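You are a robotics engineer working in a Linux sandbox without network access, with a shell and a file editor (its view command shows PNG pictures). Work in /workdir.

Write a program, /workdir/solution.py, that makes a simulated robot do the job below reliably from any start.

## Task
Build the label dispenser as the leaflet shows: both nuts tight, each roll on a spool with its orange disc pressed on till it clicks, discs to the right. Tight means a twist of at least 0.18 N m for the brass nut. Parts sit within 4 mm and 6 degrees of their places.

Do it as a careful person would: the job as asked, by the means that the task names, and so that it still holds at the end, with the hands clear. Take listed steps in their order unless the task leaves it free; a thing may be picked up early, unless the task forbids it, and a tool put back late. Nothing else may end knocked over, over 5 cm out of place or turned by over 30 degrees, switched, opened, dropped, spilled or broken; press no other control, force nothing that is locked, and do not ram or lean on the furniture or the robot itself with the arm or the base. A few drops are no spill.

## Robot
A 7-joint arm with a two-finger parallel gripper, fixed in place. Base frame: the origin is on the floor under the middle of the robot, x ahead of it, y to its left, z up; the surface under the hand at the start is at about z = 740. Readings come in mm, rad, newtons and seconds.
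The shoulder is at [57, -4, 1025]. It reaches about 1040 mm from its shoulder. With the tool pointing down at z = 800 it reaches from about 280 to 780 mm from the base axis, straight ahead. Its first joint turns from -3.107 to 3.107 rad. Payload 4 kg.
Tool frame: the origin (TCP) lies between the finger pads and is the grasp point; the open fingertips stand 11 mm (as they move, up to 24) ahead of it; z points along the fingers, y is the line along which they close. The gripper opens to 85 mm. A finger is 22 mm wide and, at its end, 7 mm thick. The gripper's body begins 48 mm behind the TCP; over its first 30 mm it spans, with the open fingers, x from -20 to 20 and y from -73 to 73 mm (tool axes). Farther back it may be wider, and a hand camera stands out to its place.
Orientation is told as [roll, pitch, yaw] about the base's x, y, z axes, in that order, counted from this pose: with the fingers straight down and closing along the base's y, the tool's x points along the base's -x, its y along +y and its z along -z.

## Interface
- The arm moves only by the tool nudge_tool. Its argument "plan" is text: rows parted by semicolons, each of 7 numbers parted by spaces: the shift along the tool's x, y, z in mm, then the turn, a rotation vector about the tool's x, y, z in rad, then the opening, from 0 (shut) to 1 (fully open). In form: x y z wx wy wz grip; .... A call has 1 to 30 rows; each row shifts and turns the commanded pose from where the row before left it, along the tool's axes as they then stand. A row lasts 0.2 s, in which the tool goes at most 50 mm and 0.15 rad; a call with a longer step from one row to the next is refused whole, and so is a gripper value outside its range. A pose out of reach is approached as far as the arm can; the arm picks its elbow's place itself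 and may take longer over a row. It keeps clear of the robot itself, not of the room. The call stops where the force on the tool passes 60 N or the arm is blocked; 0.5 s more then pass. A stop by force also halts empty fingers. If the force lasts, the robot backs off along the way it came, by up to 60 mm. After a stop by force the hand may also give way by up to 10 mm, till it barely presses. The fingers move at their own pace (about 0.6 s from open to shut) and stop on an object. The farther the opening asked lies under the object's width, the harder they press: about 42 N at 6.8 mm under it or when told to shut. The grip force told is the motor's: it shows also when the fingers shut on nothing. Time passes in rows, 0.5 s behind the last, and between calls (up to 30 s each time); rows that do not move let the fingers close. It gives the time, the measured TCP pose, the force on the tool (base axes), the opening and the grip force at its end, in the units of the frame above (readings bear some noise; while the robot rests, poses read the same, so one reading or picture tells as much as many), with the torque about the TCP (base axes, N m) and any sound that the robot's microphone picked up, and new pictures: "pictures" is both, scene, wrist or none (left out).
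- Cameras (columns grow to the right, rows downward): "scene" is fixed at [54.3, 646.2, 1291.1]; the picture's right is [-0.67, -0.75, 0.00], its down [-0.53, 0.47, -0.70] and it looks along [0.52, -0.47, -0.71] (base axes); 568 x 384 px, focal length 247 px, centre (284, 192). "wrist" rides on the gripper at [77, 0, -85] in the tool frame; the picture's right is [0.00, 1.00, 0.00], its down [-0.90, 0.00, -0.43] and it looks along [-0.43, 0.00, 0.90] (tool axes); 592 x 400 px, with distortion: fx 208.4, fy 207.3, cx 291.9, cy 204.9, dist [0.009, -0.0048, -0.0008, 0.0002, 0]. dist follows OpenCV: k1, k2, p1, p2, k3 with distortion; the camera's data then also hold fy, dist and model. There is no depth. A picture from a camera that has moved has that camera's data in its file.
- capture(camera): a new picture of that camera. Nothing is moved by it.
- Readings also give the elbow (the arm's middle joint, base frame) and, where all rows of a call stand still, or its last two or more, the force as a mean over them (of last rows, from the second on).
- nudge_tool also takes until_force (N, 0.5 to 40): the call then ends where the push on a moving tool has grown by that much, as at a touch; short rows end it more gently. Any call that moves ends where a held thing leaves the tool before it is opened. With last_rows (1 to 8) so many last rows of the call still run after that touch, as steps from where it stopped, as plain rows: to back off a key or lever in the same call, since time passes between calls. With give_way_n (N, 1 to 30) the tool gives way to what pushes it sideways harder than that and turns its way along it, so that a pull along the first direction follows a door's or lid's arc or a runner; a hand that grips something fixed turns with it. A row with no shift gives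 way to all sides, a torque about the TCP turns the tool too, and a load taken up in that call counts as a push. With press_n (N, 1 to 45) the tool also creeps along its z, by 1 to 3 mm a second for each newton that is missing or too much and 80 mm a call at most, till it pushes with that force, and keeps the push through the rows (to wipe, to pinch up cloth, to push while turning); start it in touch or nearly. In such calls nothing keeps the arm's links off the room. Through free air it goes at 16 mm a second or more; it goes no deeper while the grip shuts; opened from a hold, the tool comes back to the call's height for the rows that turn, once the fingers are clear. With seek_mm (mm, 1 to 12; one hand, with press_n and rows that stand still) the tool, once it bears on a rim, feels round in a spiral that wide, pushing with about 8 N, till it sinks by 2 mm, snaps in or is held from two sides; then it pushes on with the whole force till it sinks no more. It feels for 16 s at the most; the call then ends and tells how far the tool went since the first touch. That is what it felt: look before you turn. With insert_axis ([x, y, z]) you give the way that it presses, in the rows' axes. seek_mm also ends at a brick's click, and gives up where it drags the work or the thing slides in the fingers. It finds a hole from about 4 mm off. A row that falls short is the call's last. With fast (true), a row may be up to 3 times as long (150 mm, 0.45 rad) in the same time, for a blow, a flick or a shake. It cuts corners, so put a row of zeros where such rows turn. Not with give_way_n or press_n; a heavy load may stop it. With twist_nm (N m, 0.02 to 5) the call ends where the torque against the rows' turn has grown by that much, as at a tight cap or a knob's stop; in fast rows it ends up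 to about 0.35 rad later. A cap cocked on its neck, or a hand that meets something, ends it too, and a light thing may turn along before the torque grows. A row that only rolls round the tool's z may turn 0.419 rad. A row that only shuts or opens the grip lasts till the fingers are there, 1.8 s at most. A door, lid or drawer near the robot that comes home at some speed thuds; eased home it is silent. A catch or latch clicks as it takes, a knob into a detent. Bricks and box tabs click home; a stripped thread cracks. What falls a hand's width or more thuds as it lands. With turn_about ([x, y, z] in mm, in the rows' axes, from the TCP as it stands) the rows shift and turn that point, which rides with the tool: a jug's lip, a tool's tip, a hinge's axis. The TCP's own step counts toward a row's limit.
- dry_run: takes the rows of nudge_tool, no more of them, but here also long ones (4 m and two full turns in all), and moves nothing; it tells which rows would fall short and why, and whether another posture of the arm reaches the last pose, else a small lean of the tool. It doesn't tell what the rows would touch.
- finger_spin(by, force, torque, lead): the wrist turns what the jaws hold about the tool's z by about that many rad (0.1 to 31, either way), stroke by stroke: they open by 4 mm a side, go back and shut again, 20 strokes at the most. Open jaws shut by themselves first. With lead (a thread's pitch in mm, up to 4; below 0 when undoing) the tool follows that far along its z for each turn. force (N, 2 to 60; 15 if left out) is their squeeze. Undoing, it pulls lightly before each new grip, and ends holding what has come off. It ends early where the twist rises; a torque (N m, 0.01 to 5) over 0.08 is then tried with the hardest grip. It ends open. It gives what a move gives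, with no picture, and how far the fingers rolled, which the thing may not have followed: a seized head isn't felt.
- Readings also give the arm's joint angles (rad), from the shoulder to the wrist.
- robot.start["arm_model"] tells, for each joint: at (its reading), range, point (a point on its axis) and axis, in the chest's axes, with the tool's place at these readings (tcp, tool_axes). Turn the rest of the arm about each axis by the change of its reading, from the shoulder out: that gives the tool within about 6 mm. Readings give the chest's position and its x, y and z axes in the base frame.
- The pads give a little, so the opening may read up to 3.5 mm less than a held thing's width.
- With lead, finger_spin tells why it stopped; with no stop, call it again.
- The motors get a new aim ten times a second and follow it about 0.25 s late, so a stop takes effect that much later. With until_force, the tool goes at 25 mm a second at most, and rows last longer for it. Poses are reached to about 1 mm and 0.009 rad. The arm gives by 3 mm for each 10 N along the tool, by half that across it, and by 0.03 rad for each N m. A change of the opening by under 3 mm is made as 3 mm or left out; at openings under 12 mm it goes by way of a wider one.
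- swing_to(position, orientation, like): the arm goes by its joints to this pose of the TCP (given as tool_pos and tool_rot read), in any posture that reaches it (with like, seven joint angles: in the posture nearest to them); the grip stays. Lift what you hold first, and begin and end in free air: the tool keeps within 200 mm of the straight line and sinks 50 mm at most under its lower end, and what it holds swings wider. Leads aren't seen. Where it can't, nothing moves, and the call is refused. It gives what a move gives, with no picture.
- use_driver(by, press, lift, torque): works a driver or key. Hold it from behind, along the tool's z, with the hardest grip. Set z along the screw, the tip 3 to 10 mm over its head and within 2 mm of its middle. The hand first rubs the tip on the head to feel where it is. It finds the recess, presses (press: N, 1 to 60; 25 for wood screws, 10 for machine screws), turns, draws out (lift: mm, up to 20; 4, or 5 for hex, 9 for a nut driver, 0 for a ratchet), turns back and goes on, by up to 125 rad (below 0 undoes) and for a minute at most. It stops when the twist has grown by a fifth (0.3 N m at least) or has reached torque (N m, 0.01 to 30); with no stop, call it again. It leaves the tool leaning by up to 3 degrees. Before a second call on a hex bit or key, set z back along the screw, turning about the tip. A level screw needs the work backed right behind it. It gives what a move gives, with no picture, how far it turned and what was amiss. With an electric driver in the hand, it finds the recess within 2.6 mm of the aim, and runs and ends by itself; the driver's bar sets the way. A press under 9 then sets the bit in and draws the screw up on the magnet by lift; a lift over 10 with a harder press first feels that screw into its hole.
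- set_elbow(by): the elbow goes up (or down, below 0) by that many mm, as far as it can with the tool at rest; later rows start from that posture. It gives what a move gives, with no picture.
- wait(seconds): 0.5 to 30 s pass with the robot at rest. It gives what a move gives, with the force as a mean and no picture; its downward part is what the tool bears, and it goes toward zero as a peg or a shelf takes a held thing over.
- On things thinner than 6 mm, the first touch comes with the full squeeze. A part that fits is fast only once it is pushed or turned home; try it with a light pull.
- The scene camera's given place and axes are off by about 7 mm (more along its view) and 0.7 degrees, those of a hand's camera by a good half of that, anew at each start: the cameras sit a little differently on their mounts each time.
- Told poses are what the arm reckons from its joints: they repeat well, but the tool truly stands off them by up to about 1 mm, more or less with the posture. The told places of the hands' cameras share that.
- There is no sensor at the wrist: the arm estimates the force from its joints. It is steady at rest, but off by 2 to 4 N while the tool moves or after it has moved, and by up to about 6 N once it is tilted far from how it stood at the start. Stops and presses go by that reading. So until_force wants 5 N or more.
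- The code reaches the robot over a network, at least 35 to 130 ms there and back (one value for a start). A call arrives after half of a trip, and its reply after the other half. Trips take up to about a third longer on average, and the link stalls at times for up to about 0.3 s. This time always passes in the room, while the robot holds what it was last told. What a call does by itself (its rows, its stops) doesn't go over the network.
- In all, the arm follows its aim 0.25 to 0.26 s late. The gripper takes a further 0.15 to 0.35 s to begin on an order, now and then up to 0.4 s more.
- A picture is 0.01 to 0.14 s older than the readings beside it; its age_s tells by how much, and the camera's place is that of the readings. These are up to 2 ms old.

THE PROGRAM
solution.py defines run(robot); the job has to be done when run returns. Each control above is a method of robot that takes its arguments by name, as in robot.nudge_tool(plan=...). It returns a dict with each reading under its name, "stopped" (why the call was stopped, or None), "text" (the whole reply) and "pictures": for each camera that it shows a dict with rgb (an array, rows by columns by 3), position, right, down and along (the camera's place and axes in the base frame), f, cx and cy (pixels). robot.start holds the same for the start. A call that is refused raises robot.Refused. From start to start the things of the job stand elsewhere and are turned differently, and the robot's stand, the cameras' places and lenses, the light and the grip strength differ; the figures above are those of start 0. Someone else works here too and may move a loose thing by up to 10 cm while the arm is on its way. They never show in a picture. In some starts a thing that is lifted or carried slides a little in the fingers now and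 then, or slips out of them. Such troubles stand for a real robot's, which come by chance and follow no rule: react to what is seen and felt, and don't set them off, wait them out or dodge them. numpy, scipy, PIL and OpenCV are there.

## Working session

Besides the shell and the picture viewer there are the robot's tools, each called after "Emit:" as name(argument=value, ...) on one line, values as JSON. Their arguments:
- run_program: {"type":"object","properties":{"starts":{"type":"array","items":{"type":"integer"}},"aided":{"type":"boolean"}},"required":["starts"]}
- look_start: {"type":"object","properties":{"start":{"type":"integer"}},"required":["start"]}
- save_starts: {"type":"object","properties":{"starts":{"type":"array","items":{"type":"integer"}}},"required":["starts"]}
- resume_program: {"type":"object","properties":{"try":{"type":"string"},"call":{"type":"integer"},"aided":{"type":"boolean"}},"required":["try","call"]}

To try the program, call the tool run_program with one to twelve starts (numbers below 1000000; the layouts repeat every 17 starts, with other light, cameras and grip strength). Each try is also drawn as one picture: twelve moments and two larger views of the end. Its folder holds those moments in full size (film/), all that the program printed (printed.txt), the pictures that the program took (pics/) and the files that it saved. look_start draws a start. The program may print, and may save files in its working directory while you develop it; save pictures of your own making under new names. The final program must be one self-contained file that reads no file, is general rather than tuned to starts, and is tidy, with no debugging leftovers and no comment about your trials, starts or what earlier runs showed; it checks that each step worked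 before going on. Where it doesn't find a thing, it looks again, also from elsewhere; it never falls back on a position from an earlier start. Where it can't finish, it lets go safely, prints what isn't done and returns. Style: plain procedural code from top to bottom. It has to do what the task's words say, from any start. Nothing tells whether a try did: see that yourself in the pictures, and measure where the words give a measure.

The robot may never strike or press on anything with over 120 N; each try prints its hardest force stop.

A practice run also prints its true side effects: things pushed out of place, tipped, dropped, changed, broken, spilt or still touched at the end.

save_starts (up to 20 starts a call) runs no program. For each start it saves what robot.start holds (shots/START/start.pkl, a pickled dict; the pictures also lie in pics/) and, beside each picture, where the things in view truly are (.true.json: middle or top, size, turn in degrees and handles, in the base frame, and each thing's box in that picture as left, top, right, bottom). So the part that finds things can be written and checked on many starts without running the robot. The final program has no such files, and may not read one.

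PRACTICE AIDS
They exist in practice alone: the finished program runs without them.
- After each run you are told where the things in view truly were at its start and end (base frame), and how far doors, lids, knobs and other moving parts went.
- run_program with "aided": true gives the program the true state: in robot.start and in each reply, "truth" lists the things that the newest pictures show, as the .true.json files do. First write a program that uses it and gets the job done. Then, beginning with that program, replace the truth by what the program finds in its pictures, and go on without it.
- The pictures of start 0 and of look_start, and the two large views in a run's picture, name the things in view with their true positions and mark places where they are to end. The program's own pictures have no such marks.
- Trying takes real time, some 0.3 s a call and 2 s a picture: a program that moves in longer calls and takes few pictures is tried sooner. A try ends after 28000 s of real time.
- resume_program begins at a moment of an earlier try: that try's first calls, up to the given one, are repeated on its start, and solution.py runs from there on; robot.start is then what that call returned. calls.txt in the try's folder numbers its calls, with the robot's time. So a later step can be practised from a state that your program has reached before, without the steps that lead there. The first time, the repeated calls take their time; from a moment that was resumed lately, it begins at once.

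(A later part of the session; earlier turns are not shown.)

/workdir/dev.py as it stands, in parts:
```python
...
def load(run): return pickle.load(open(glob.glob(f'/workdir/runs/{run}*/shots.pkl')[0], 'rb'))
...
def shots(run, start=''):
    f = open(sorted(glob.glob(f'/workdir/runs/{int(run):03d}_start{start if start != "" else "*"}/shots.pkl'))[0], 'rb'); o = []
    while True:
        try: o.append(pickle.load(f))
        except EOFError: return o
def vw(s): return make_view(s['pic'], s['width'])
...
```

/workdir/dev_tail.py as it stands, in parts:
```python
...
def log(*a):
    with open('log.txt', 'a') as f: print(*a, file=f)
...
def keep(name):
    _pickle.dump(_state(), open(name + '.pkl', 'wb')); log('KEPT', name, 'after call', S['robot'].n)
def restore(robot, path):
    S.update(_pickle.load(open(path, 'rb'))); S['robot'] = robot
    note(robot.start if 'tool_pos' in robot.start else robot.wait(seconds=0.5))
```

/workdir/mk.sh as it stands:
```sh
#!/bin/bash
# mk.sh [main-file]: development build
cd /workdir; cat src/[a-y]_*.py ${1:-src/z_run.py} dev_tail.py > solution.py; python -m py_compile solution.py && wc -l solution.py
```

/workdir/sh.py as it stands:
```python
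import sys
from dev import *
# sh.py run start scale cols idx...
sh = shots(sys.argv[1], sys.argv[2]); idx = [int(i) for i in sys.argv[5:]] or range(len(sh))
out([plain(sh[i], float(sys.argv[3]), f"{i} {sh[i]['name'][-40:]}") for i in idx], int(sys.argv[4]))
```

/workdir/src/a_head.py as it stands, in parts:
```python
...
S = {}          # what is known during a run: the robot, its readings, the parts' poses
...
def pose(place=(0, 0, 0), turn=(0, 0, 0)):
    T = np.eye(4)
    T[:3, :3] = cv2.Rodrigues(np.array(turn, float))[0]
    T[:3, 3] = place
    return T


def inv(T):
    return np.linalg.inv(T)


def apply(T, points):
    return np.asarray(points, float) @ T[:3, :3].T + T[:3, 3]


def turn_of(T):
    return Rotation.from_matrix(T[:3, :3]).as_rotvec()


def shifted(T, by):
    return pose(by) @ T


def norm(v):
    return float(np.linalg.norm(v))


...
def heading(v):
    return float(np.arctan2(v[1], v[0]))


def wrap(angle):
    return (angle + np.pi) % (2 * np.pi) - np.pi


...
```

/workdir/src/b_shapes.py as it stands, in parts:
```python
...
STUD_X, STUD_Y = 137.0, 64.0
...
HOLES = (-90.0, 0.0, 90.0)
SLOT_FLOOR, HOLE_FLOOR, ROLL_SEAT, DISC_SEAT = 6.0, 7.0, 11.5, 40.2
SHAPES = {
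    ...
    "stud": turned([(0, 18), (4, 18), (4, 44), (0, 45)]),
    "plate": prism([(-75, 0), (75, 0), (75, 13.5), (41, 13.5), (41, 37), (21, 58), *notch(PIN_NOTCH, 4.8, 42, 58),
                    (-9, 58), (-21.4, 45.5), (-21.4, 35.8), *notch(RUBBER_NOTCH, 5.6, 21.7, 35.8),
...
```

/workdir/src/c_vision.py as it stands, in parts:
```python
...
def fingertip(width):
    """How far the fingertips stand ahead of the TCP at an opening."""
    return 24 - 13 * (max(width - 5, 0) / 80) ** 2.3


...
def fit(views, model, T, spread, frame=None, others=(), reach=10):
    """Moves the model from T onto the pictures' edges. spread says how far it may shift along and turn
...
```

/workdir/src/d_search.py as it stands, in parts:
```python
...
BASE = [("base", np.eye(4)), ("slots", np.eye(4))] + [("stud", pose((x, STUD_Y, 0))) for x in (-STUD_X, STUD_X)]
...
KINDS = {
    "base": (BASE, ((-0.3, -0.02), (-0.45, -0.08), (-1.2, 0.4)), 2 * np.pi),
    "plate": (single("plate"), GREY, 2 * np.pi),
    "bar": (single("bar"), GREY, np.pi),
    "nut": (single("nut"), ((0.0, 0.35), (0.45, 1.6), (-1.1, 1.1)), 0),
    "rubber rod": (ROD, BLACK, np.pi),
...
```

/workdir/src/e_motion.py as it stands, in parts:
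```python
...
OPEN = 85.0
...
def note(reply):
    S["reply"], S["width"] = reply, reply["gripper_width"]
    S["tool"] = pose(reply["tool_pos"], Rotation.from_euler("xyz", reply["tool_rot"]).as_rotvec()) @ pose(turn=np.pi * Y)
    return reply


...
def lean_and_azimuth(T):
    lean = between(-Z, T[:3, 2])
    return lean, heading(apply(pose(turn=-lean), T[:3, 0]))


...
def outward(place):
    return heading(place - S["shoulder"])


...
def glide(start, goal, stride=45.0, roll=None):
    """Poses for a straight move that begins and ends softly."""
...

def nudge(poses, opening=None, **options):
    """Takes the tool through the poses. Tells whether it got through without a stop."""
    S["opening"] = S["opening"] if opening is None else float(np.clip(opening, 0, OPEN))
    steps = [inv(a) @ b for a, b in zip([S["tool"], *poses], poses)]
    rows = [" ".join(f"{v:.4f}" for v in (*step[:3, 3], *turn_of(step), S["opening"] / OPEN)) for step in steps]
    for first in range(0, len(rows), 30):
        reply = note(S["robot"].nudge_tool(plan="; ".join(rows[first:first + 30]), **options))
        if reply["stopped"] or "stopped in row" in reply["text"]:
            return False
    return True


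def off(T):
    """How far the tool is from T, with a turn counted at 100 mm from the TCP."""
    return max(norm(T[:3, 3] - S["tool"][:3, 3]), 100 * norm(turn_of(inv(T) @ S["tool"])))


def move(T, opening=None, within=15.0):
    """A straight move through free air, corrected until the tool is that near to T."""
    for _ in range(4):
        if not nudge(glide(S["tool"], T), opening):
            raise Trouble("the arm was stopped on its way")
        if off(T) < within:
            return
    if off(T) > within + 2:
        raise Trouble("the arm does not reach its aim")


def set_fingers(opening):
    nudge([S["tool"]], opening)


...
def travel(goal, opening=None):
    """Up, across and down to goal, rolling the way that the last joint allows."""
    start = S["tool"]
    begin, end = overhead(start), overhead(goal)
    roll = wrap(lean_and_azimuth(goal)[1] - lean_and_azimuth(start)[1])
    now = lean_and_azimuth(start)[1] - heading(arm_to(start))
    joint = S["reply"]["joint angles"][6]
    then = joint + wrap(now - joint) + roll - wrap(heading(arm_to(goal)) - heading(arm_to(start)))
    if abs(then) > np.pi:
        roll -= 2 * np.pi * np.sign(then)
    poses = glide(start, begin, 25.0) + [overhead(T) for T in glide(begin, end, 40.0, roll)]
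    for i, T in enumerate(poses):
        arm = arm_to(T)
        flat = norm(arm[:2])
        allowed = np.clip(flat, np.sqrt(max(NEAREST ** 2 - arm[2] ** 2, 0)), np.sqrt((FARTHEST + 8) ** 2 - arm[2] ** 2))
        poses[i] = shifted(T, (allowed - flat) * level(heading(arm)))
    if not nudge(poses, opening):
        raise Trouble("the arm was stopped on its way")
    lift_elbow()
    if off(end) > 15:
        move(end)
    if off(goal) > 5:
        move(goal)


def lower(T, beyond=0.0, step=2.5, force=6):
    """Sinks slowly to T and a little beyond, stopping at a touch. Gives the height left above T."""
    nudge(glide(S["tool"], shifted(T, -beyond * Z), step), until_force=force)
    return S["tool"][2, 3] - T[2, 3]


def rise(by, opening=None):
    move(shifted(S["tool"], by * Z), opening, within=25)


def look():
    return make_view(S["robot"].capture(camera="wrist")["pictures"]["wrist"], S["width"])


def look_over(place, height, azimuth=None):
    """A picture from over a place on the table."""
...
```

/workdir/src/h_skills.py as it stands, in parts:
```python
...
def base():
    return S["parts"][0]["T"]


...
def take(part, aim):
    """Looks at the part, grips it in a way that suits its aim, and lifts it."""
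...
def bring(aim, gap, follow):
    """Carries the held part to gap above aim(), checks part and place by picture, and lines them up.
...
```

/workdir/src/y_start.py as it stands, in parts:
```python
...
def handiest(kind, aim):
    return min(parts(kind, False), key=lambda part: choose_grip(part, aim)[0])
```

```bash
cd /workdir && grep -v '^#' runs/011_start17/log.txt | cut -c1-230; grep -E 'lower|set_fingers' runs/011_start17/log.txt | sed -n '1,4p;17,20p' | cut -c1-330; python sh.py 11 17 0.7 4 8 9 10 17 18 20 21 22
```

```text
mount [ 0.21  1.26 -2.3 ] [ 0.03 -0.13 -0.19] [('base', 0), ('red roll', 0.82), ('yellow roll', 0.74), ('blue roll', 0.92), ('disc', 0.76), ('disc', 0.6), ('disc', 0.57), ('nut', 0.73), ('nut', 0.6), ('spool', 0.62), ('spool', 0.5
KEPT surveyed after call 18
take plate [240.69 584.47 740.   -57.55] cost 1.5
again plate [-0.08  0.65  0.    0.07] 0.68
left 0.2 off 0.6
in hand plate [-2.12  0.13  5.03] [-0.    2.66  0.11] 0.73
base [0.03 0.36 0.   0.01] 0.76
seated plate 10.28
confirm plate [0.17 0.39 1.12] [-0.33 -0.25  0.11] 0.76
take plate [189.19 608.43 740.   -41.44] cost 1.5
again plate [-0.63 -0.08  0.    0.01] 0.71
left -0.5 off 0.6
in hand plate [-0.97  0.15 -0.49] [-0.    0.35 -0.09] 0.76
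base [-0.11 -0.29  0.    0.03] 0.63
seated plate 1.99
confirm plate [0.33 0.79 1.07] [-0.11 -0.    0.01] 0.68
take plate [289.65 558.71 740.   -45.27] cost 2.2
again plate [-0.11  0.76  0.   -0.04] 0.69
left -0.3 off 0.8
in hand plate [-1.89  0.2  -0.17] [-0.   -0.18 -0.12] 0.71
base [ 0.16 -0.13  0.   -0.02] 0.5
seated plate 9.75
confirm plate [ 0.18 -0.82  0.63] [-0.34 -0.09  0.16] 0.69
take plate [313.64 527.57 740.   -52.13] cost 0.2
again plate [-0.56  0.52  0.   -0.25] 0.71
left -0.1 off 0.5
in hand plate [-1.26  0.13 -0.23] [-0.   -0.06  0.33] 0.74
base [ 0.03 -0.27  0.   -0.08] 0.42
seated plate 1.92
confirm plate [0.06 0.34 1.07] [-0.3  -0.21  0.44] 0.74
KEPT plates after call 90
take bar [372.19 297.81 740.   143.67] cost 6.4
again bar [-0.12 -0.25  0.   -0.05] 0.89
left -0.3 off 0.5
in hand bar [-1.39  0.04  2.41] [-0.    0.77 -0.04] 0.84
base [-0.94  0.33  0.   -0.04] 0.49
seated bar 4.15
confirm bar [ 0.76  0.23 -0.05] [-0.62  0.9   0.14] 0.85
KEPT bar after call 109
real 226 cpu 24
#23 build_in>take>lower 9 {'until_force': 6} t60 [240.1, 585.3, 793.1] F [1.2, 1.4, -0.7] M [-0.1, -0.05, 0.04] w 23.2 0.0 q [ 1.2  1.  -0.2  1.2  0.1  1.  -0.8]  
#24 build_in>take>set_fingers 1  t62 [240.8, 585.2, 794.0] F [0.9, 1.9, -0.1] M [-0.24, 0.02, -0.03] w 14.0 33.9 q [ 1.2  1.  -0.1  1.2  0.1  1.  -0.8]  
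#32 build_in>lower 10 {'until_force': 6} t72 [544.6, 333.0, 814.1] F [0.4, 1.5, 0.8] M [-0.27, 0.07, 0.17] w 14.0 34.2 q [ 0.5  0.9 -0.2  1.2  0.2  1.1  0.1] stopped in row 6: the force on the tool changed by as much as was asked; the commanded pose now lies on the row's line, as far along as the tool got 
#33 build_in>let_go>set_fingers 1  t73 [545.1, 332.8, 814.1] F [1.2, 1.7, 0.8] M [-0.38, 0.13, 0.07] w 20.4 0.0 q [ 0.5  0.9 -0.2  1.2  0.2  1.1  0.1]  
#95 build_in>take>lower 6 {'until_force': 6} t149 [374.7, 295.7, 767.6] F [2.4, 1.7, 1.2] M [-0.28, 0.19, -0.08] w 30.4 0.1 q [ 1.3  0.8  0.4  1.9  0.2  0.5 -1.8]  
#96 build_in>take>set_fingers 1  t150 [374.8, 296.1, 767.8] F [2.4, 2.7, 0.9] M [-0.44, 0.17, -0.08] w 20.0 34.0 q [ 1.3  0.8  0.4  1.9  0.2  0.5 -1.8]  
#105 build_in>lower 15 {'until_force': 6} t166 [511.8, 451.7, 794.3] F [1.7, 2.3, 0.0] M [-0.21, 0.12, 0.21] w 20.0 34.1 q [ 0.5  1.1 -0.2  1.  -0.2  1.1  1.8] stopped in row 13: the force on the tool changed by as much as was asked; the commanded pose now lies on the row's line, as far along as the tool got 
#106 build_in>let_go>set_fingers 1  t167 [513.2, 451.6, 794.4] F [1.6, 0.4, 0.0] M [-0.1, 0.12, 0.13] w 26.5 0.1 q [ 0.5  1.1 -0.2  1.  -0.2  1.2  1.8]  
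```

View /workdir/tmp/a.png

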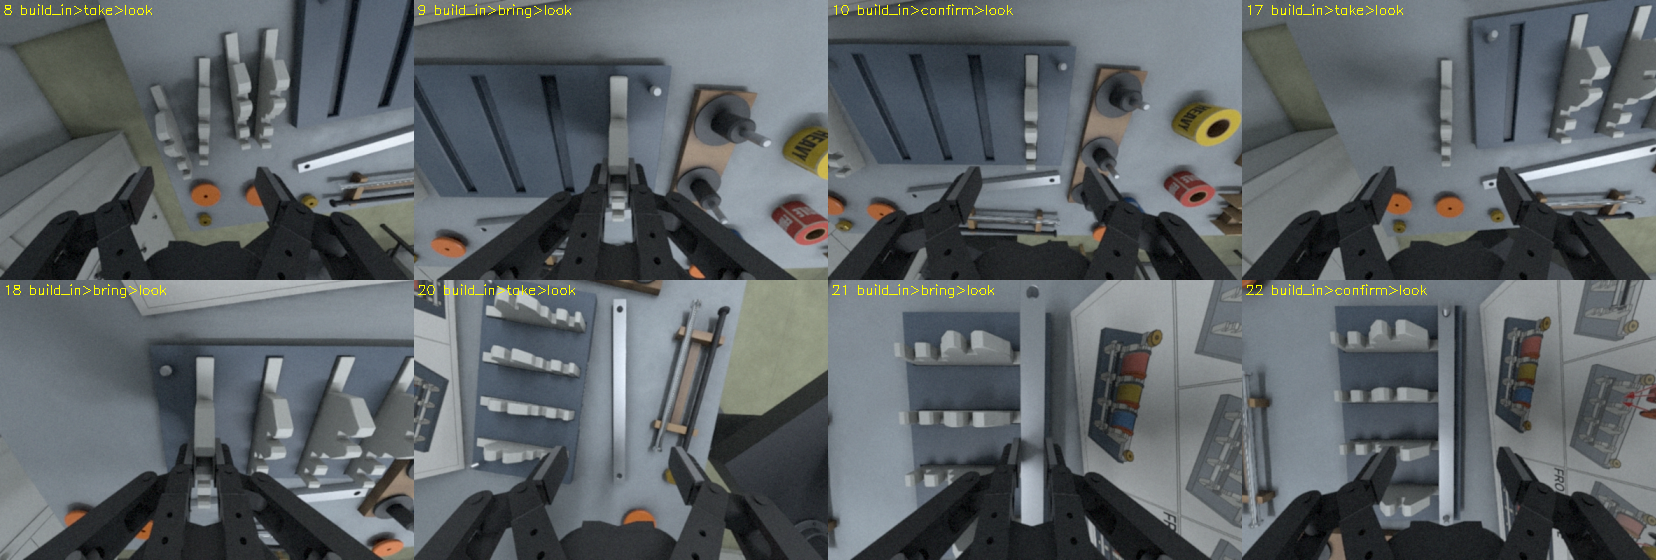

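```bash
cd /workdir && cat > t10.py <<'E'
from dev import *
sh=shots(11,17)
for i in (9,12,15,18,21):
    s=sh[i]; S.update(s['state']); v=vw(s); H=S['held']; T0=v['tool']@S['in hand']
    tr=[t for t in s['truth'] if t['name'] in('side plate','locking bar')]; h=29 if H['kind']=='plate' else 6
    t=min(tr,key=lambda t:norm(np.array(t['centre'])-apply(T0,h*Z)))
    spot=v['tool']@pose((fingertip(S['width'])-10)*Z)
    T,q=fit([v],KINDS[H['kind']][0],T0,(3,1,3,0,0.06,0.01),spot,reach=8)
    print(i,t['centre'],t['yaw'],t['tilt'],t['foot_top_z'],'prior-true',T0[:3,:3].T@(apply(T0,h*Z)-t['centre']),'fit-true',T0[:3,:3].T@(apply(T,h*Z)-t['centre']),'tilt',np.degrees(norm(lean_and_azimuth(v['tool'])[0])).round())
print([k for k in sh[9]['truth'][0]])
E
python t10.py; sed -n '/^#28 /,/^#34 /p' runs/011_start17/log.txt | cut -c1-200
```

```text
9 [542.0, 330.0, 799.0] -45.0 3 [767.0, 831.0] prior-true [0.75 2.58 4.81] fit-true [ 0.88  0.93 -0.21] tilt 0.0
12 [493.0, 380.0, 804.0] -46.0 1 [775.0, 833.0] prior-true [ 1.21  1.19 -0.85] fit-true [ 1.36  0.29 -0.36] tilt 0.0
15 [446.0, 429.0, 804.0] -45.0 0 [775.0, 833.0] prior-true [ 0.64  1.91 -0.79] fit-true [ 0.84 -0.01 -0.61] tilt 0.0
18 [397.0, 478.0, 805.0] -45.0 0 [776.0, 834.0] prior-true [ 0.9   1.66 -0.81] fit-true [ 1.03  0.39 -0.58] tilt 0.0
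21 [516.0, 448.0, 807.0] 135.0 0 [801.0, 813.0] prior-true [-0.63  1.01  0.27] fit-true [-0.27  1.05 -2.57] tilt 20.0
['name', 'centre', 'size', 'yaw', 'tilt', 'foot_top_z']
#28 build_in>bring>move 2  t68 [544.0, 332.9, 820.9] F [0.6, 1.8, -0.1] M [-0.2, 0.05, 0.12] w 14.0 33.8 q [ 0.5  0.9 -0.2  1.2  0.2  1.1  0.1]  
#29 build_in>bring>move 1  t68 [545.0, 333.9, 820.8] F [0.5, 2.0, -0.6] M [-0.28, -0.08, 0.14] w 14.0 33.7 q [ 0.5  0.9 -0.2  1.2  0.2  1.1  0.1]  
#30 build_in>bring>move 1  t69 [545.1, 333.9, 820.9] F [0.4, 2.0, -0.6] M [-0.29, -0.1, 0.14] w 14.0 34.1 q [ 0.5  0.9 -0.2  1.2  0.2  1.1  0.1]  
#31 build_in>bring>move 1  t70 [545.0, 332.7, 820.6] F [1.1, 1.6, -0.1] M [-0.24, 0.02, 0.16] w 14.0 33.3 q [ 0.5  0.9 -0.2  1.2  0.2  1.1  0.1]  
#32 build_in>lower 10 {'until_force': 6} t72 [544.6, 333.0, 814.1] F [0.4, 1.5, 0.8] M [-0.27, 0.07, 0.17] w 14.0 34.2 q [ 0.5  0.9 -0.2  1.2  0.2  1.1  0.1] stopped in row 6: the force on the tool ch
seated plate 10.28
#33 build_in>let_go>set_fingers 1  t73 [545.1, 332.8, 814.1] F [1.2, 1.7, 0.8] M [-0.38, 0.13, 0.07] w 20.4 0.0 q [ 0.5  0.9 -0.2  1.2  0.2  1.1  0.1]  
#34 build_in>let_go>rise>move 2  t74 [544.7, 332.2, 849.5] F [1.1, 1.4, 1.0] M [-0.1, 0.1, 0.02] w 20.4 0.0 q [ 0.5  0.9 -0.2  1.2  0.2  1.2  0.1]  
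```

```bash
cd /workdir && cat > x3.py <<'E'
def run(robot):
    restore(robot, '/workdir/runs/011_start17/surveyed.pkl')
    B = base(); look_over(apply(B, (0, -10, 0)), 120, heading(B[:3, 1]))
    dice = np.random.default_rng(1); total = np.zeros(3); rec = []
    steps = [(0,0,0),(0,0,0),(1,0,0),(1,0,0),(-1,0,0),(-1,0,0),(0,1,0),(0,1,0),(0,-1,0),(0,-1,0),(.3,0,0),(.3,0,0),(.3,0,0),(0,0,20),(0,0,-20),(0,0,20),(0,0,-20),(20,0,0),(-20,0,0),(0,20,0),(0,-20,0),(0,-20,0),(0,20,0),(0,0,0)]
    for st in steps:
        r = note(robot.nudge_tool(plan='%f %f %f 0 0 0 1' % st)); total += st
        v = look(); rec.append((total.copy(), S['tool'].copy()))
    _pickle.dump(rec, open('rec.pkl', 'wb'))
E
./mk.sh x3.py; head -20 runs/011_start17/calls.txt | tail -4 | cut -c1-150
```

```text
1103 solution.py
17 30.0 s nudge_tool
18 30.1 s capture
19 55.7 s nudge_tool
20 55.8 s capture
```

Emit:
resume_program(try="011_start17", call=18, aided=true)

```text
start 17: the program ran to its end; ended at 52 s after 50 calls; force stops 0; side effects: none; picture: runs/012_start17/film.png
truly, at the start (base frame, mm): dispenser base middle [469.0, 405.0, 763.0], turned -45.0 degrees; side plate middle [187.0, 609.0, 769.0], turned -41.0 degrees; side plate middle [239.0, 585.0, 769.0], turned -57.0 degrees; side plate middle [288.0, 559.0, 769.0], turned -45.0 degrees; side plate middle [312.0, 528.0, 769.0], turned -52.0 degrees; locking bar middle [371.0, 298.0, 746.0], turned -36.0 degrees; steel rod middle [339.0, 210.0, 757.0], turned 41.0 degrees; rubber rod middle [306.0, 181.0, 757.0], turned 41.0 degrees; spool middle [510.0, 150.0, 780.0], turned -48.0 degrees; red label roll middle [649.0, 35.0, 760.0], turned 129.0 degrees; spool middle [576.0, 210.0, 780.0],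 turned -48.0 degrees; yellow label roll middle [709.0, 153.0, 760.0], turned 80.0 degrees; spool middle [643.0, 270.0, 780.0], turned -48.0 degrees; blue label roll middle [540.0, 46.0, 760.0], turned 162.0 degrees; brass nut middle [38.0, 452.0, 747.0], turned 39.0 degrees; brass nut middle [204.0, 301.0, 747.0], turned -89.0 degrees
truly, at the end (base frame, mm): dispenser base middle [469.0, 405.0, 763.0], turned -45.0 degrees; side plate middle [187.0, 609.0, 769.0], turned -41.0 degrees; side plate middle [239.0, 585.0, 769.0], turned -57.0 degrees; side plate middle [288.0, 559.0, 769.0], turned -45.0 degrees; side plate middle [312.0, 528.0, 769.0], turned -52.0 degrees; locking bar middle [371.0, 298.0, 746.0], turned -36.0 degrees; steel rod middle [339.0, 210.0, 757.0], turned 41.0 degrees; rubber rod middle [306.0, 181.0, 757.0], turned 41.0 degrees; spool middle [510.0, 150.0, 780.0], turned -48.0 degrees; red label roll middle [649.0, 35.0, 760.0], turned 129.0 degrees; spool middle [576.0, 210.0, 780.0], turned -48.0 degrees; yellow label roll middle [709.0, 153.0, 760.0], turned 80.0 degrees; spool middle [643.0, 270.0, 780.0], turned -48.0 degrees; blue label roll middle [540.0, 46.0, 760.0], turned 162.0 degrees; brass nut middle [38.0, 452.0, 747.0], turned 39.0 degrees; brass nut middle [204.0, 301.0, 747.0], turned -89.0 degrees
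```

```bash
cd /workdir && cat > t11.py <<'E'
from dev import *
sh=shots(12,17)[1:]; rec=pickle.load(open('runs/012_start17/rec.pkl','rb')); S.update(sh[0]['state']); B=base()
rows=[]
for s,(tot,tool) in zip(sh,rec):
    v=vw(s); T,q=fit([v],BASE,B,(3,3,3,0,0,0.01),reach=4); T,q=fit([v],BASE,T,(3,3,3,0,0,0.01),reach=3)
    seen=B@inv(T)@v['tool']; R=rec[0][1][:3,:3].T; o=rec[0][1][:3,3]
    rows.append(np.r_[tot,R@(tool[:3,3]-o)-tot,R@(v['tool'][:3,3]-o)-tot,R@(seen[:3,3]-o)-tot,1000*turn_of(inv(rec[0][1])@tool),1000*turn_of(inv(rec[0][1])@v['tool'])])
rows=np.array(rows); rows[:,3:]-=rows[:,3:].mean(0)
print('cmd | read | cam | seen | mrad read | mrad cam')
for r in rows: print(' | '.join(' '.join('%5.2f'%x if k<4 else '%4.1f'%x for x in r[3*k:3*k+3]) for k in range(6)))
print(rows[:,3:].std(0))
E
python t11.py
```

```text
cmd | read | cam | seen | mrad read | mrad cam
 0.00  0.00  0.00 | -0.27 -0.26  0.00 | -0.09  0.03 -0.17 | -0.10 -0.15 -0.06 | -0.1  0.2 -1.3 |  0.1  0.1 -0.0
 0.00  0.00  0.00 | -0.20 -0.19 -0.10 | -0.09  0.04 -0.17 | -0.10 -0.13 -0.09 | -0.1  0.2 -1.3 | -0.1  0.1 -0.1
 1.00  0.00  0.00 |  0.50  0.37 -0.41 |  0.40  0.25 -0.17 |  0.32  0.21 -0.05 | -0.1  0.2  0.7 |  0.0  0.3 -0.2
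 2.00  0.00  0.00 |  0.14 -0.41 -0.21 |  0.17 -0.40  0.02 |  0.12 -0.43 -0.07 | -0.1  0.2  0.7 | -0.1  0.1  0.1
 1.00  0.00  0.00 |  0.22  0.23  0.49 |  0.36  0.21  0.39 |  0.13  0.22  0.26 | -0.1  0.2  0.7 |  0.2 -0.3  0.0
 0.00  0.00  0.00 | -0.19 -0.05  0.30 | -0.24 -0.12  0.12 | -0.21 -0.14  0.09 | -0.1  0.2  0.7 |  0.0  0.0  0.1
 0.00  1.00  0.00 |  0.37 -0.20 -0.00 |  0.35 -0.40  0.14 |  0.39 -0.23 -0.04 | -0.1  0.2  0.7 |  0.0  0.3 -0.1
 0.00  2.00  0.00 |  0.03  0.14 -0.00 |  0.11  0.07  0.11 |  0.17  0.22  0.01 | -0.1  0.2  0.7 |  0.2 -0.1 -0.0
 0.00  1.00  0.00 |  0.37 -0.34 -0.10 |  0.45 -0.25 -0.20 |  0.44 -0.36 -0.02 | -0.1  0.2  0.7 | -0.2 -0.2  0.1
 0.00  0.00  0.00 | -0.12 -0.26  0.20 | -0.32 -0.16  0.22 | -0.20 -0.25  0.24 | -0.1  0.2 -1.3 | -0.2 -0.1 -0.1
 0.30  0.00  0.00 | -0.28 -0.12 -0.00 | -0.60 -0.03  0.03 | -0.43 -0.16 -0.02 | -0.1  0.2  0.7 | -0.2  0.2  0.1
 0.60  0.00  0.00 | -0.09 -0.05  0.20 | -0.09 -0.00  0.33 |  0.14  0.11  0.20 | -0.1 -1.8  0.7 |  0.4 -1.1 -0.1
 0.90  0.00  0.00 | -0.39 -0.05 -0.30 | -0.21 -0.05 -0.17 | -0.11 -0.01 -0.25 | -0.1  0.2 -0.3 |  0.0  0.2  0.1
 0.90  0.00 20.00 |  0.06  0.02 -0.31 |  0.20  0.39 -0.47 |  0.07 -0.01 -0.30 | -0.1 -1.8  0.7 | -0.2 -1.1  0.1
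 0.90  0.00  0.00 | -0.11  0.09 -0.50 | -0.35 -0.25 -0.39 | -0.22  0.08 -0.43 | -0.1  0.2 -1.3 |  0.1  1.1 -0.2
 0.90  0.00 20.00 |  0.14 -0.05 -0.11 |  0.05  0.04 -0.02 |  0.08 -0.09 -0.04 | -0.1  0.2 -1.3 | -0.2 -0.4  0.1
 0.90  0.00  0.00 | -0.32  0.02 -0.10 |  0.07  0.05 -0.31 | -0.22  0.01 -0.20 | -0.1  0.2 -1.3 | -0.2  1.0 -0.1
20.90  0.00  0.00 | -0.10 -0.36 -0.30 | -0.15 -0.39 -0.02 | -0.18 -0.33 -0.24 | -0.1 -1.8 -0.3 |  0.0 -1.8 -0.5
 0.90  0.00  0.00 | -0.03  0.44  0.09 |  0.08  0.15 -0.50 | -0.10  0.19 -0.10 | -0.1  0.2  0.7 | -0.0  1.2  0.2
 0.90 20.00  0.00 | -0.08 -0.33  0.19 | -0.17  0.03  0.24 | -0.25 -0.07  0.15 |  1.9  0.3 -0.3 |  1.1  0.3 -0.2
 0.90  0.00  0.00 |  0.25  0.86  0.39 |  0.18  0.27  0.30 |  0.10  0.86  0.37 | -0.1  0.2  0.7 | -0.8 -0.3  0.4
 0.90 -20.00  0.00 |  0.65  0.28 -0.31 |  0.60  0.27 -0.09 |  0.69  0.62 -0.19 | -1.1  0.2  0.7 | -1.1 -0.0  0.5
 0.90  0.00  0.00 | -0.32  0.02  0.40 | -0.34  0.16  0.34 | -0.28 -0.19  0.37 |  1.9  0.3 -0.3 |  1.1  0.3 -0.2
 0.90  0.00  0.00 | -0.24  0.23  0.50 | -0.36  0.11  0.42 | -0.25  0.04  0.41 | -0.1  0.2 -0.3 | -0.1  0.1 -0.1
[0.27 0.29 0.28 0.3  0.22 0.26 0.26 0.29 0.22 0.6  0.66 0.84 0.45 0.65 0.2 ]
```

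```bash
cd /workdir && python - <<'E'
s=open('src/e_motion.py').read()
a=s.index('def nudge('); b=s.index('def off(')
s=s[:a]+'''def nudge(poses, opening=None, **options):
    """Takes the tool through the poses. Tells whether it got through without a stop."""
    S["opening"] = S["opening"] if opening is None else float(np.clip(opening, 0, OPEN))
    for first in range(0, len(poses), 30):
        some = poses[first:first + 30]
        steps = [inv(a) @ b for a, b in zip([S["aim"], *some], some)]
        rows = [" ".join(f"{v:.4f}" for v in (*step[:3, 3], *turn_of(step), S["opening"] / OPEN)) for step in steps]
        reply = note(S["robot"].nudge_tool(plan="; ".join(rows), **options))
        if reply["stopped"] or "stopped in row" in reply["text"]:
            return False
        miss = inv(some[-1]) @ S["tool"]
        if norm(miss[:3, 3]) < 1.2:          # the arm scatters about its aim: follow only the mean
            S["aim"] = some[-1] @ pose(0.3 * miss[:3, 3], 0.5 * turn_of(miss))
    return True


'''+s[b:]
s=s.replace('''@ pose(turn=np.pi * Y)
    return reply''','''@ pose(turn=np.pi * Y)
    S["aim"] = S["tool"]
    return reply''')
s=s.replace('glide(S["tool"]','glide(S["aim"]').replace('nudge([S["tool"]], opening)','nudge([S["aim"]], opening)').replace('start = S["tool"]','start = S["aim"]').replace('move(shifted(S["tool"], by','move(shifted(S["aim"], by')
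s=s.replace('''max(norm(T[:3, 3] - S["tool"][:3, 3]), 100 * norm(turn_of(inv(T) @ S["tool"])))''','''max(norm(T[:3, 3] - S["aim"][:3, 3]), 100 * norm(turn_of(inv(T) @ S["aim"])))''')
open('src/e_motion.py','w').write(s)
s=open('src/b_shapes.py').read()
s=s.replace('SLOT_FLOOR, HOLE_FLOOR, ROLL_SEAT, DISC_SEAT = 6.0,','BAR_SEAT, NUT_SEAT, STUD_TOP = 22.0, 34.0, 45.0\nSLOT_FLOOR, HOLE_FLOOR, ROLL_SEAT, DISC_SEAT = 8.0,').replace('(75, 13.5), (41, 13.5)','(75, 14), (41, 14)')
open('src/b_shapes.py','w').write(s)
E
cat >> dev_tail.py <<'E'
def tr(name):
    t = S['reply'].get('truth') or []
    log('TRUTH', [(x['centre'], x['yaw'], x['tilt']) for x in t if name in x['name']])
def pic(name=''):
    r = S['robot'].capture(camera='wrist')
    log('TRUTH', [{k: v for k, v in x.items() if k not in ('size', 'foot_top_z', 'name')} for x in r.get('truth', []) if name in x['name']])
E
cat > x3.py <<'E'
def run(robot):
    restore(robot, '/workdir/runs/011_start17/bar.pkl')
    for p in S['parts']:
        if p.get('built'): p['T'] = shifted(p['T'], 2.2*Z)
    aim = lambda: base() @ pose((STUD_X, STUD_Y, STUD_TOP))
    nut = handiest('nut', aim())
    take(nut, aim())
    S['alike'] = [G for G in S['alike'] if abs(wrap(lean_and_azimuth(aim() @ G)[1] - outward(aim()[:3, 3]) - 1.5)) < 0.1]
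    seat = bring(aim, 4, follow_base)
    log('left', lower(seat, 8, step=1.5)); pic('nut'); keep('nut')
    for i in range(2):
        nudge([S['aim'] @ pose(turn=0.25*k*Z) for k in range(1, 7)], press_n=4); pic('nut')
    r = note(robot.finger_spin(by=6.3, lead=1.25)); pic('nut')
    r = note(robot.finger_spin(by=6.3, lead=1.25)); pic('nut')
E
./mk.sh x3.py
```

```text
1120 solution.py
```

Emit:
resume_program(try="011_start17", call=109, aided=true)

```text
start 17: the program ran to its end; ended at 255 s after 22 calls; force stops 1, the hardest at 62 N; side effects: none; picture: runs/013_start17/film.png
truly, at the start (base frame, mm): dispenser base middle [469.0, 405.0, 763.0], turned -45.0 degrees; side plate middle [187.0, 609.0, 769.0], turned -41.0 degrees; side plate middle [239.0, 585.0, 769.0], turned -57.0 degrees; side plate middle [288.0, 559.0, 769.0], turned -45.0 degrees; side plate middle [312.0, 528.0, 769.0], turned -52.0 degrees; locking bar middle [371.0, 298.0, 746.0], turned -36.0 degrees; steel rod middle [339.0, 210.0, 757.0], turned 41.0 degrees; rubber rod middle [306.0, 181.0, 757.0], turned 41.0 degrees; spool middle [510.0, 150.0, 780.0], turned -48.0 degrees; red label roll middle [649.0, 35.0, 760.0], turned 129.0 degrees; spool middle [576.0, 210.0, 780.0], turned -48.0 degrees; yellow label roll middle [709.0, 153.0, 760.0], turned 80.0 degrees; spool middle [643.0, 270.0, 780.0], turned -48.0 degrees; blue label roll middle [540.0, 46.0, 760.0], turned 162.0 degrees; brass nut middle [38.0, 452.0, 747.0], turned 39.0 degrees; brass nut middle [204.0, 301.0, 747.0], turned -89.0 degrees
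truly, at the end (base frame, mm): dispenser base middle [469.0, 405.0, 763.0], turned -45.0 degrees; side plate middle [188.0, 609.0, 747.0], turned -168.0 degrees; side plate middle [250.0, 602.0, 747.0], turned 96.0 degrees; side plate middle [287.0, 558.0, 769.0], turned -46.0 degrees; side plate middle [312.0, 528.0, 769.0], turned -52.0 degrees; locking bar middle [371.0, 298.0, 746.0], turned -36.0 degrees; steel rod middle [339.0, 210.0, 757.0], turned 41.0 degrees; rubber rod middle [306.0, 181.0, 757.0], turned 41.0 degrees; spool middle [510.0, 150.0, 780.0], turned -48.0 degrees; red label roll middle [649.0, 35.0, 760.0], turned 129.0 degrees; spool middle [576.0, 210.0, 780.0], turned -48.0 degrees; yellow label roll middle [709.0, 153.0, 760.0], turned 80.0 degrees; spool middle [643.0, 270.0, 780.0], turned -48.0 degrees; blue label roll middle [540.0, 46.0, 760.0], turned 162.0 degrees; brass nut middle [38.0, 452.0, 747.0], turned 39.0 degrees; brass nut middle [611.0, 353.0, 786.0], turned 125.0 degrees
```

```bash
cd /workdir && cut -c1-420 runs/013_start17/log.txt | tail -32; python sh.py 13 17 0.7 4
```

```text
again nut [-1.41  0.29  0.    0.  ] 0.45
#3 take>move 2  t171 [203.5, 301.8, 845.7] F [3.0, 0.1, 0.9] M [0.0, 0.27, 0.1] w 38.4 0.1 q [ 1.6  0.4  0.6  2.2 -0.4  0.7  1. ]  
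#4 take>move 3  t172 [205.0, 301.1, 792.8] F [0.2, 0.5, 1.8] M [-0.04, -0.04, 0.09] w 38.4 0.1 q [ 1.5  0.6  0.5  2.2 -0.6  0.5  1.1]  
#5 take>move 1  t173 [203.2, 302.6, 794.8] F [0.5, 0.8, 0.3] M [-0.08, -0.1, -0.02] w 38.4 0.0 q [ 1.5  0.5  0.5  2.2 -0.6  0.5  1.1]  
#6 take>move 1  t174 [204.2, 301.7, 793.9] F [-0.9, 1.1, 1.0] M [-0.09, -0.3, 0.03] w 38.4 0.1 q [ 1.5  0.5  0.5  2.2 -0.6  0.5  1.1]  
#7 take>lower 7 {'until_force': 6} t176 [204.6, 301.0, 765.8] F [2.0, 1.8, 0.2] M [-0.18, 0.2, -0.01] w 38.4 0.0 q [ 1.4  0.6  0.4  2.2 -0.7  0.4  1.2]  
left 0.1 off 0.3
#8 take>set_fingers 1  t177 [204.6, 301.0, 765.7] F [1.9, 1.7, 0.5] M [-0.2, 0.17, -0.01] w 29.3 34.0 q [ 1.4  0.6  0.4  2.2 -0.7  0.4  1.2]  
#9 bring>travel 17  t181 [611.2, 351.1, 861.3] F [1.8, 1.3, -0.7] M [-0.26, 0.13, -0.01] w 29.3 34.0 q [ 0.7  1.   0.5  0.9 -0.4  1.3  1.7]  
#10 bring>travel>move 2  t182 [611.3, 351.3, 827.2] F [2.8, 0.9, 0.1] M [-0.09, 0.4, 0.18] w 29.3 33.9 q [ 0.7  1.   0.5  0.9 -0.4  1.3  1.7]  
#11 bring>look PIC 1
in hand nut [-0.32 -0.1   1.91] [ 0.   -0.35 -0.03] 0.68
base [0.24 0.62 0.   0.1 ] 0.32
#12 bring>move 1  t183 [611.1, 352.5, 816.6] F [1.8, 1.4, -0.2] M [-0.21, 0.17, 0.14] w 29.3 33.5 q [ 0.7  1.1  0.5  0.9 -0.4  1.2  1.7]  
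#13 lower 9 {'until_force': 6} t185 [611.6, 351.3, 807.3] F [1.7, -0.3, -5.1] M [-0.25, 0.14, 0.2] w 29.3 33.4 q [ 0.7  1.1  0.5  0.9 -0.4  1.2  1.7] stopped in row 9: the force on the tool changed by as much as was asked; the commanded pose now lies on the row's line, as far along as the tool got 
left -5.332838130562891
#14 pic PIC 2
TRUTH [{'centre': [38.0, 452.0, 747.0], 'yaw': 39.0, 'tilt': 0}, {'centre': [611.0, 352.0, 789.0], 'yaw': -64.0, 'tilt': 0}]
KEPT nut after call 14
#15  6 {'press_n': 4} t188 [612.0, 353.6, 811.1] F [2.6, 0.7, 3.3] M [-0.18, 0.1, -0.01] w 29.3 34.4 q [ 0.8  1.1  0.7  0.9 -0.6  1.3  0.3]  
#16 pic PIC 3
TRUTH [{'centre': [38.0, 452.0, 747.0], 'yaw': 39.0, 'tilt': 0}, {'centre': [613.0, 354.0, 793.0], 'yaw': -150.0, 'tilt': 1}]
#17  6 {'press_n': 4} t191 [610.7, 352.9, 806.6] F [0.1, -1.3, 4.3] M [-0.18, 0.11, 0.03] w 29.3 33.0 q [ 0.9  1.2  0.9  0.9 -0.8  1.3 -1.1]  
#18 pic PIC 4
TRUTH [{'centre': [38.0, 452.0, 747.0], 'yaw': 39.0, 'tilt': 0}, {'centre': [611.0, 353.0, 789.0], 'yaw': 125.0, 'tilt': 0}]
#19  finger_spin {'by': 6.3, 'lead': 1.25} t223 [611.2, 352.6, 804.8] F [1.4, 1.6, 0.0] M [-0.34, 0.07, 0.03] w 44.0 0.0 q [ 0.7  1.1  0.5  0.9 -0.4  1.2 -1.3]  
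#20 pic PIC 5
TRUTH [{'centre': [38.0, 452.0, 747.0], 'yaw': 39.0, 'tilt': 0}, {'centre': [611.0, 353.0, 787.0], 'yaw': 125.0, 'tilt': 0}]
#21  finger_spin {'by': 6.3, 'lead': 1.25} t255 [611.4, 351.9, 803.2] F [0.6, 1.9, 0.8] M [-0.33, -0.02, -0.03] w 44.0 0.2 q [ 0.7  1.1  0.3  0.9 -0.3  1.2 -1.4]  
#22 pic PIC 6
TRUTH [{'centre': [38.0, 452.0, 747.0], 'yaw': 39.0, 'tilt': 0}, {'centre': [611.0, 353.0, 786.0], 'yaw': 125.0, 'tilt': 0}]
real 153 cpu 1
```

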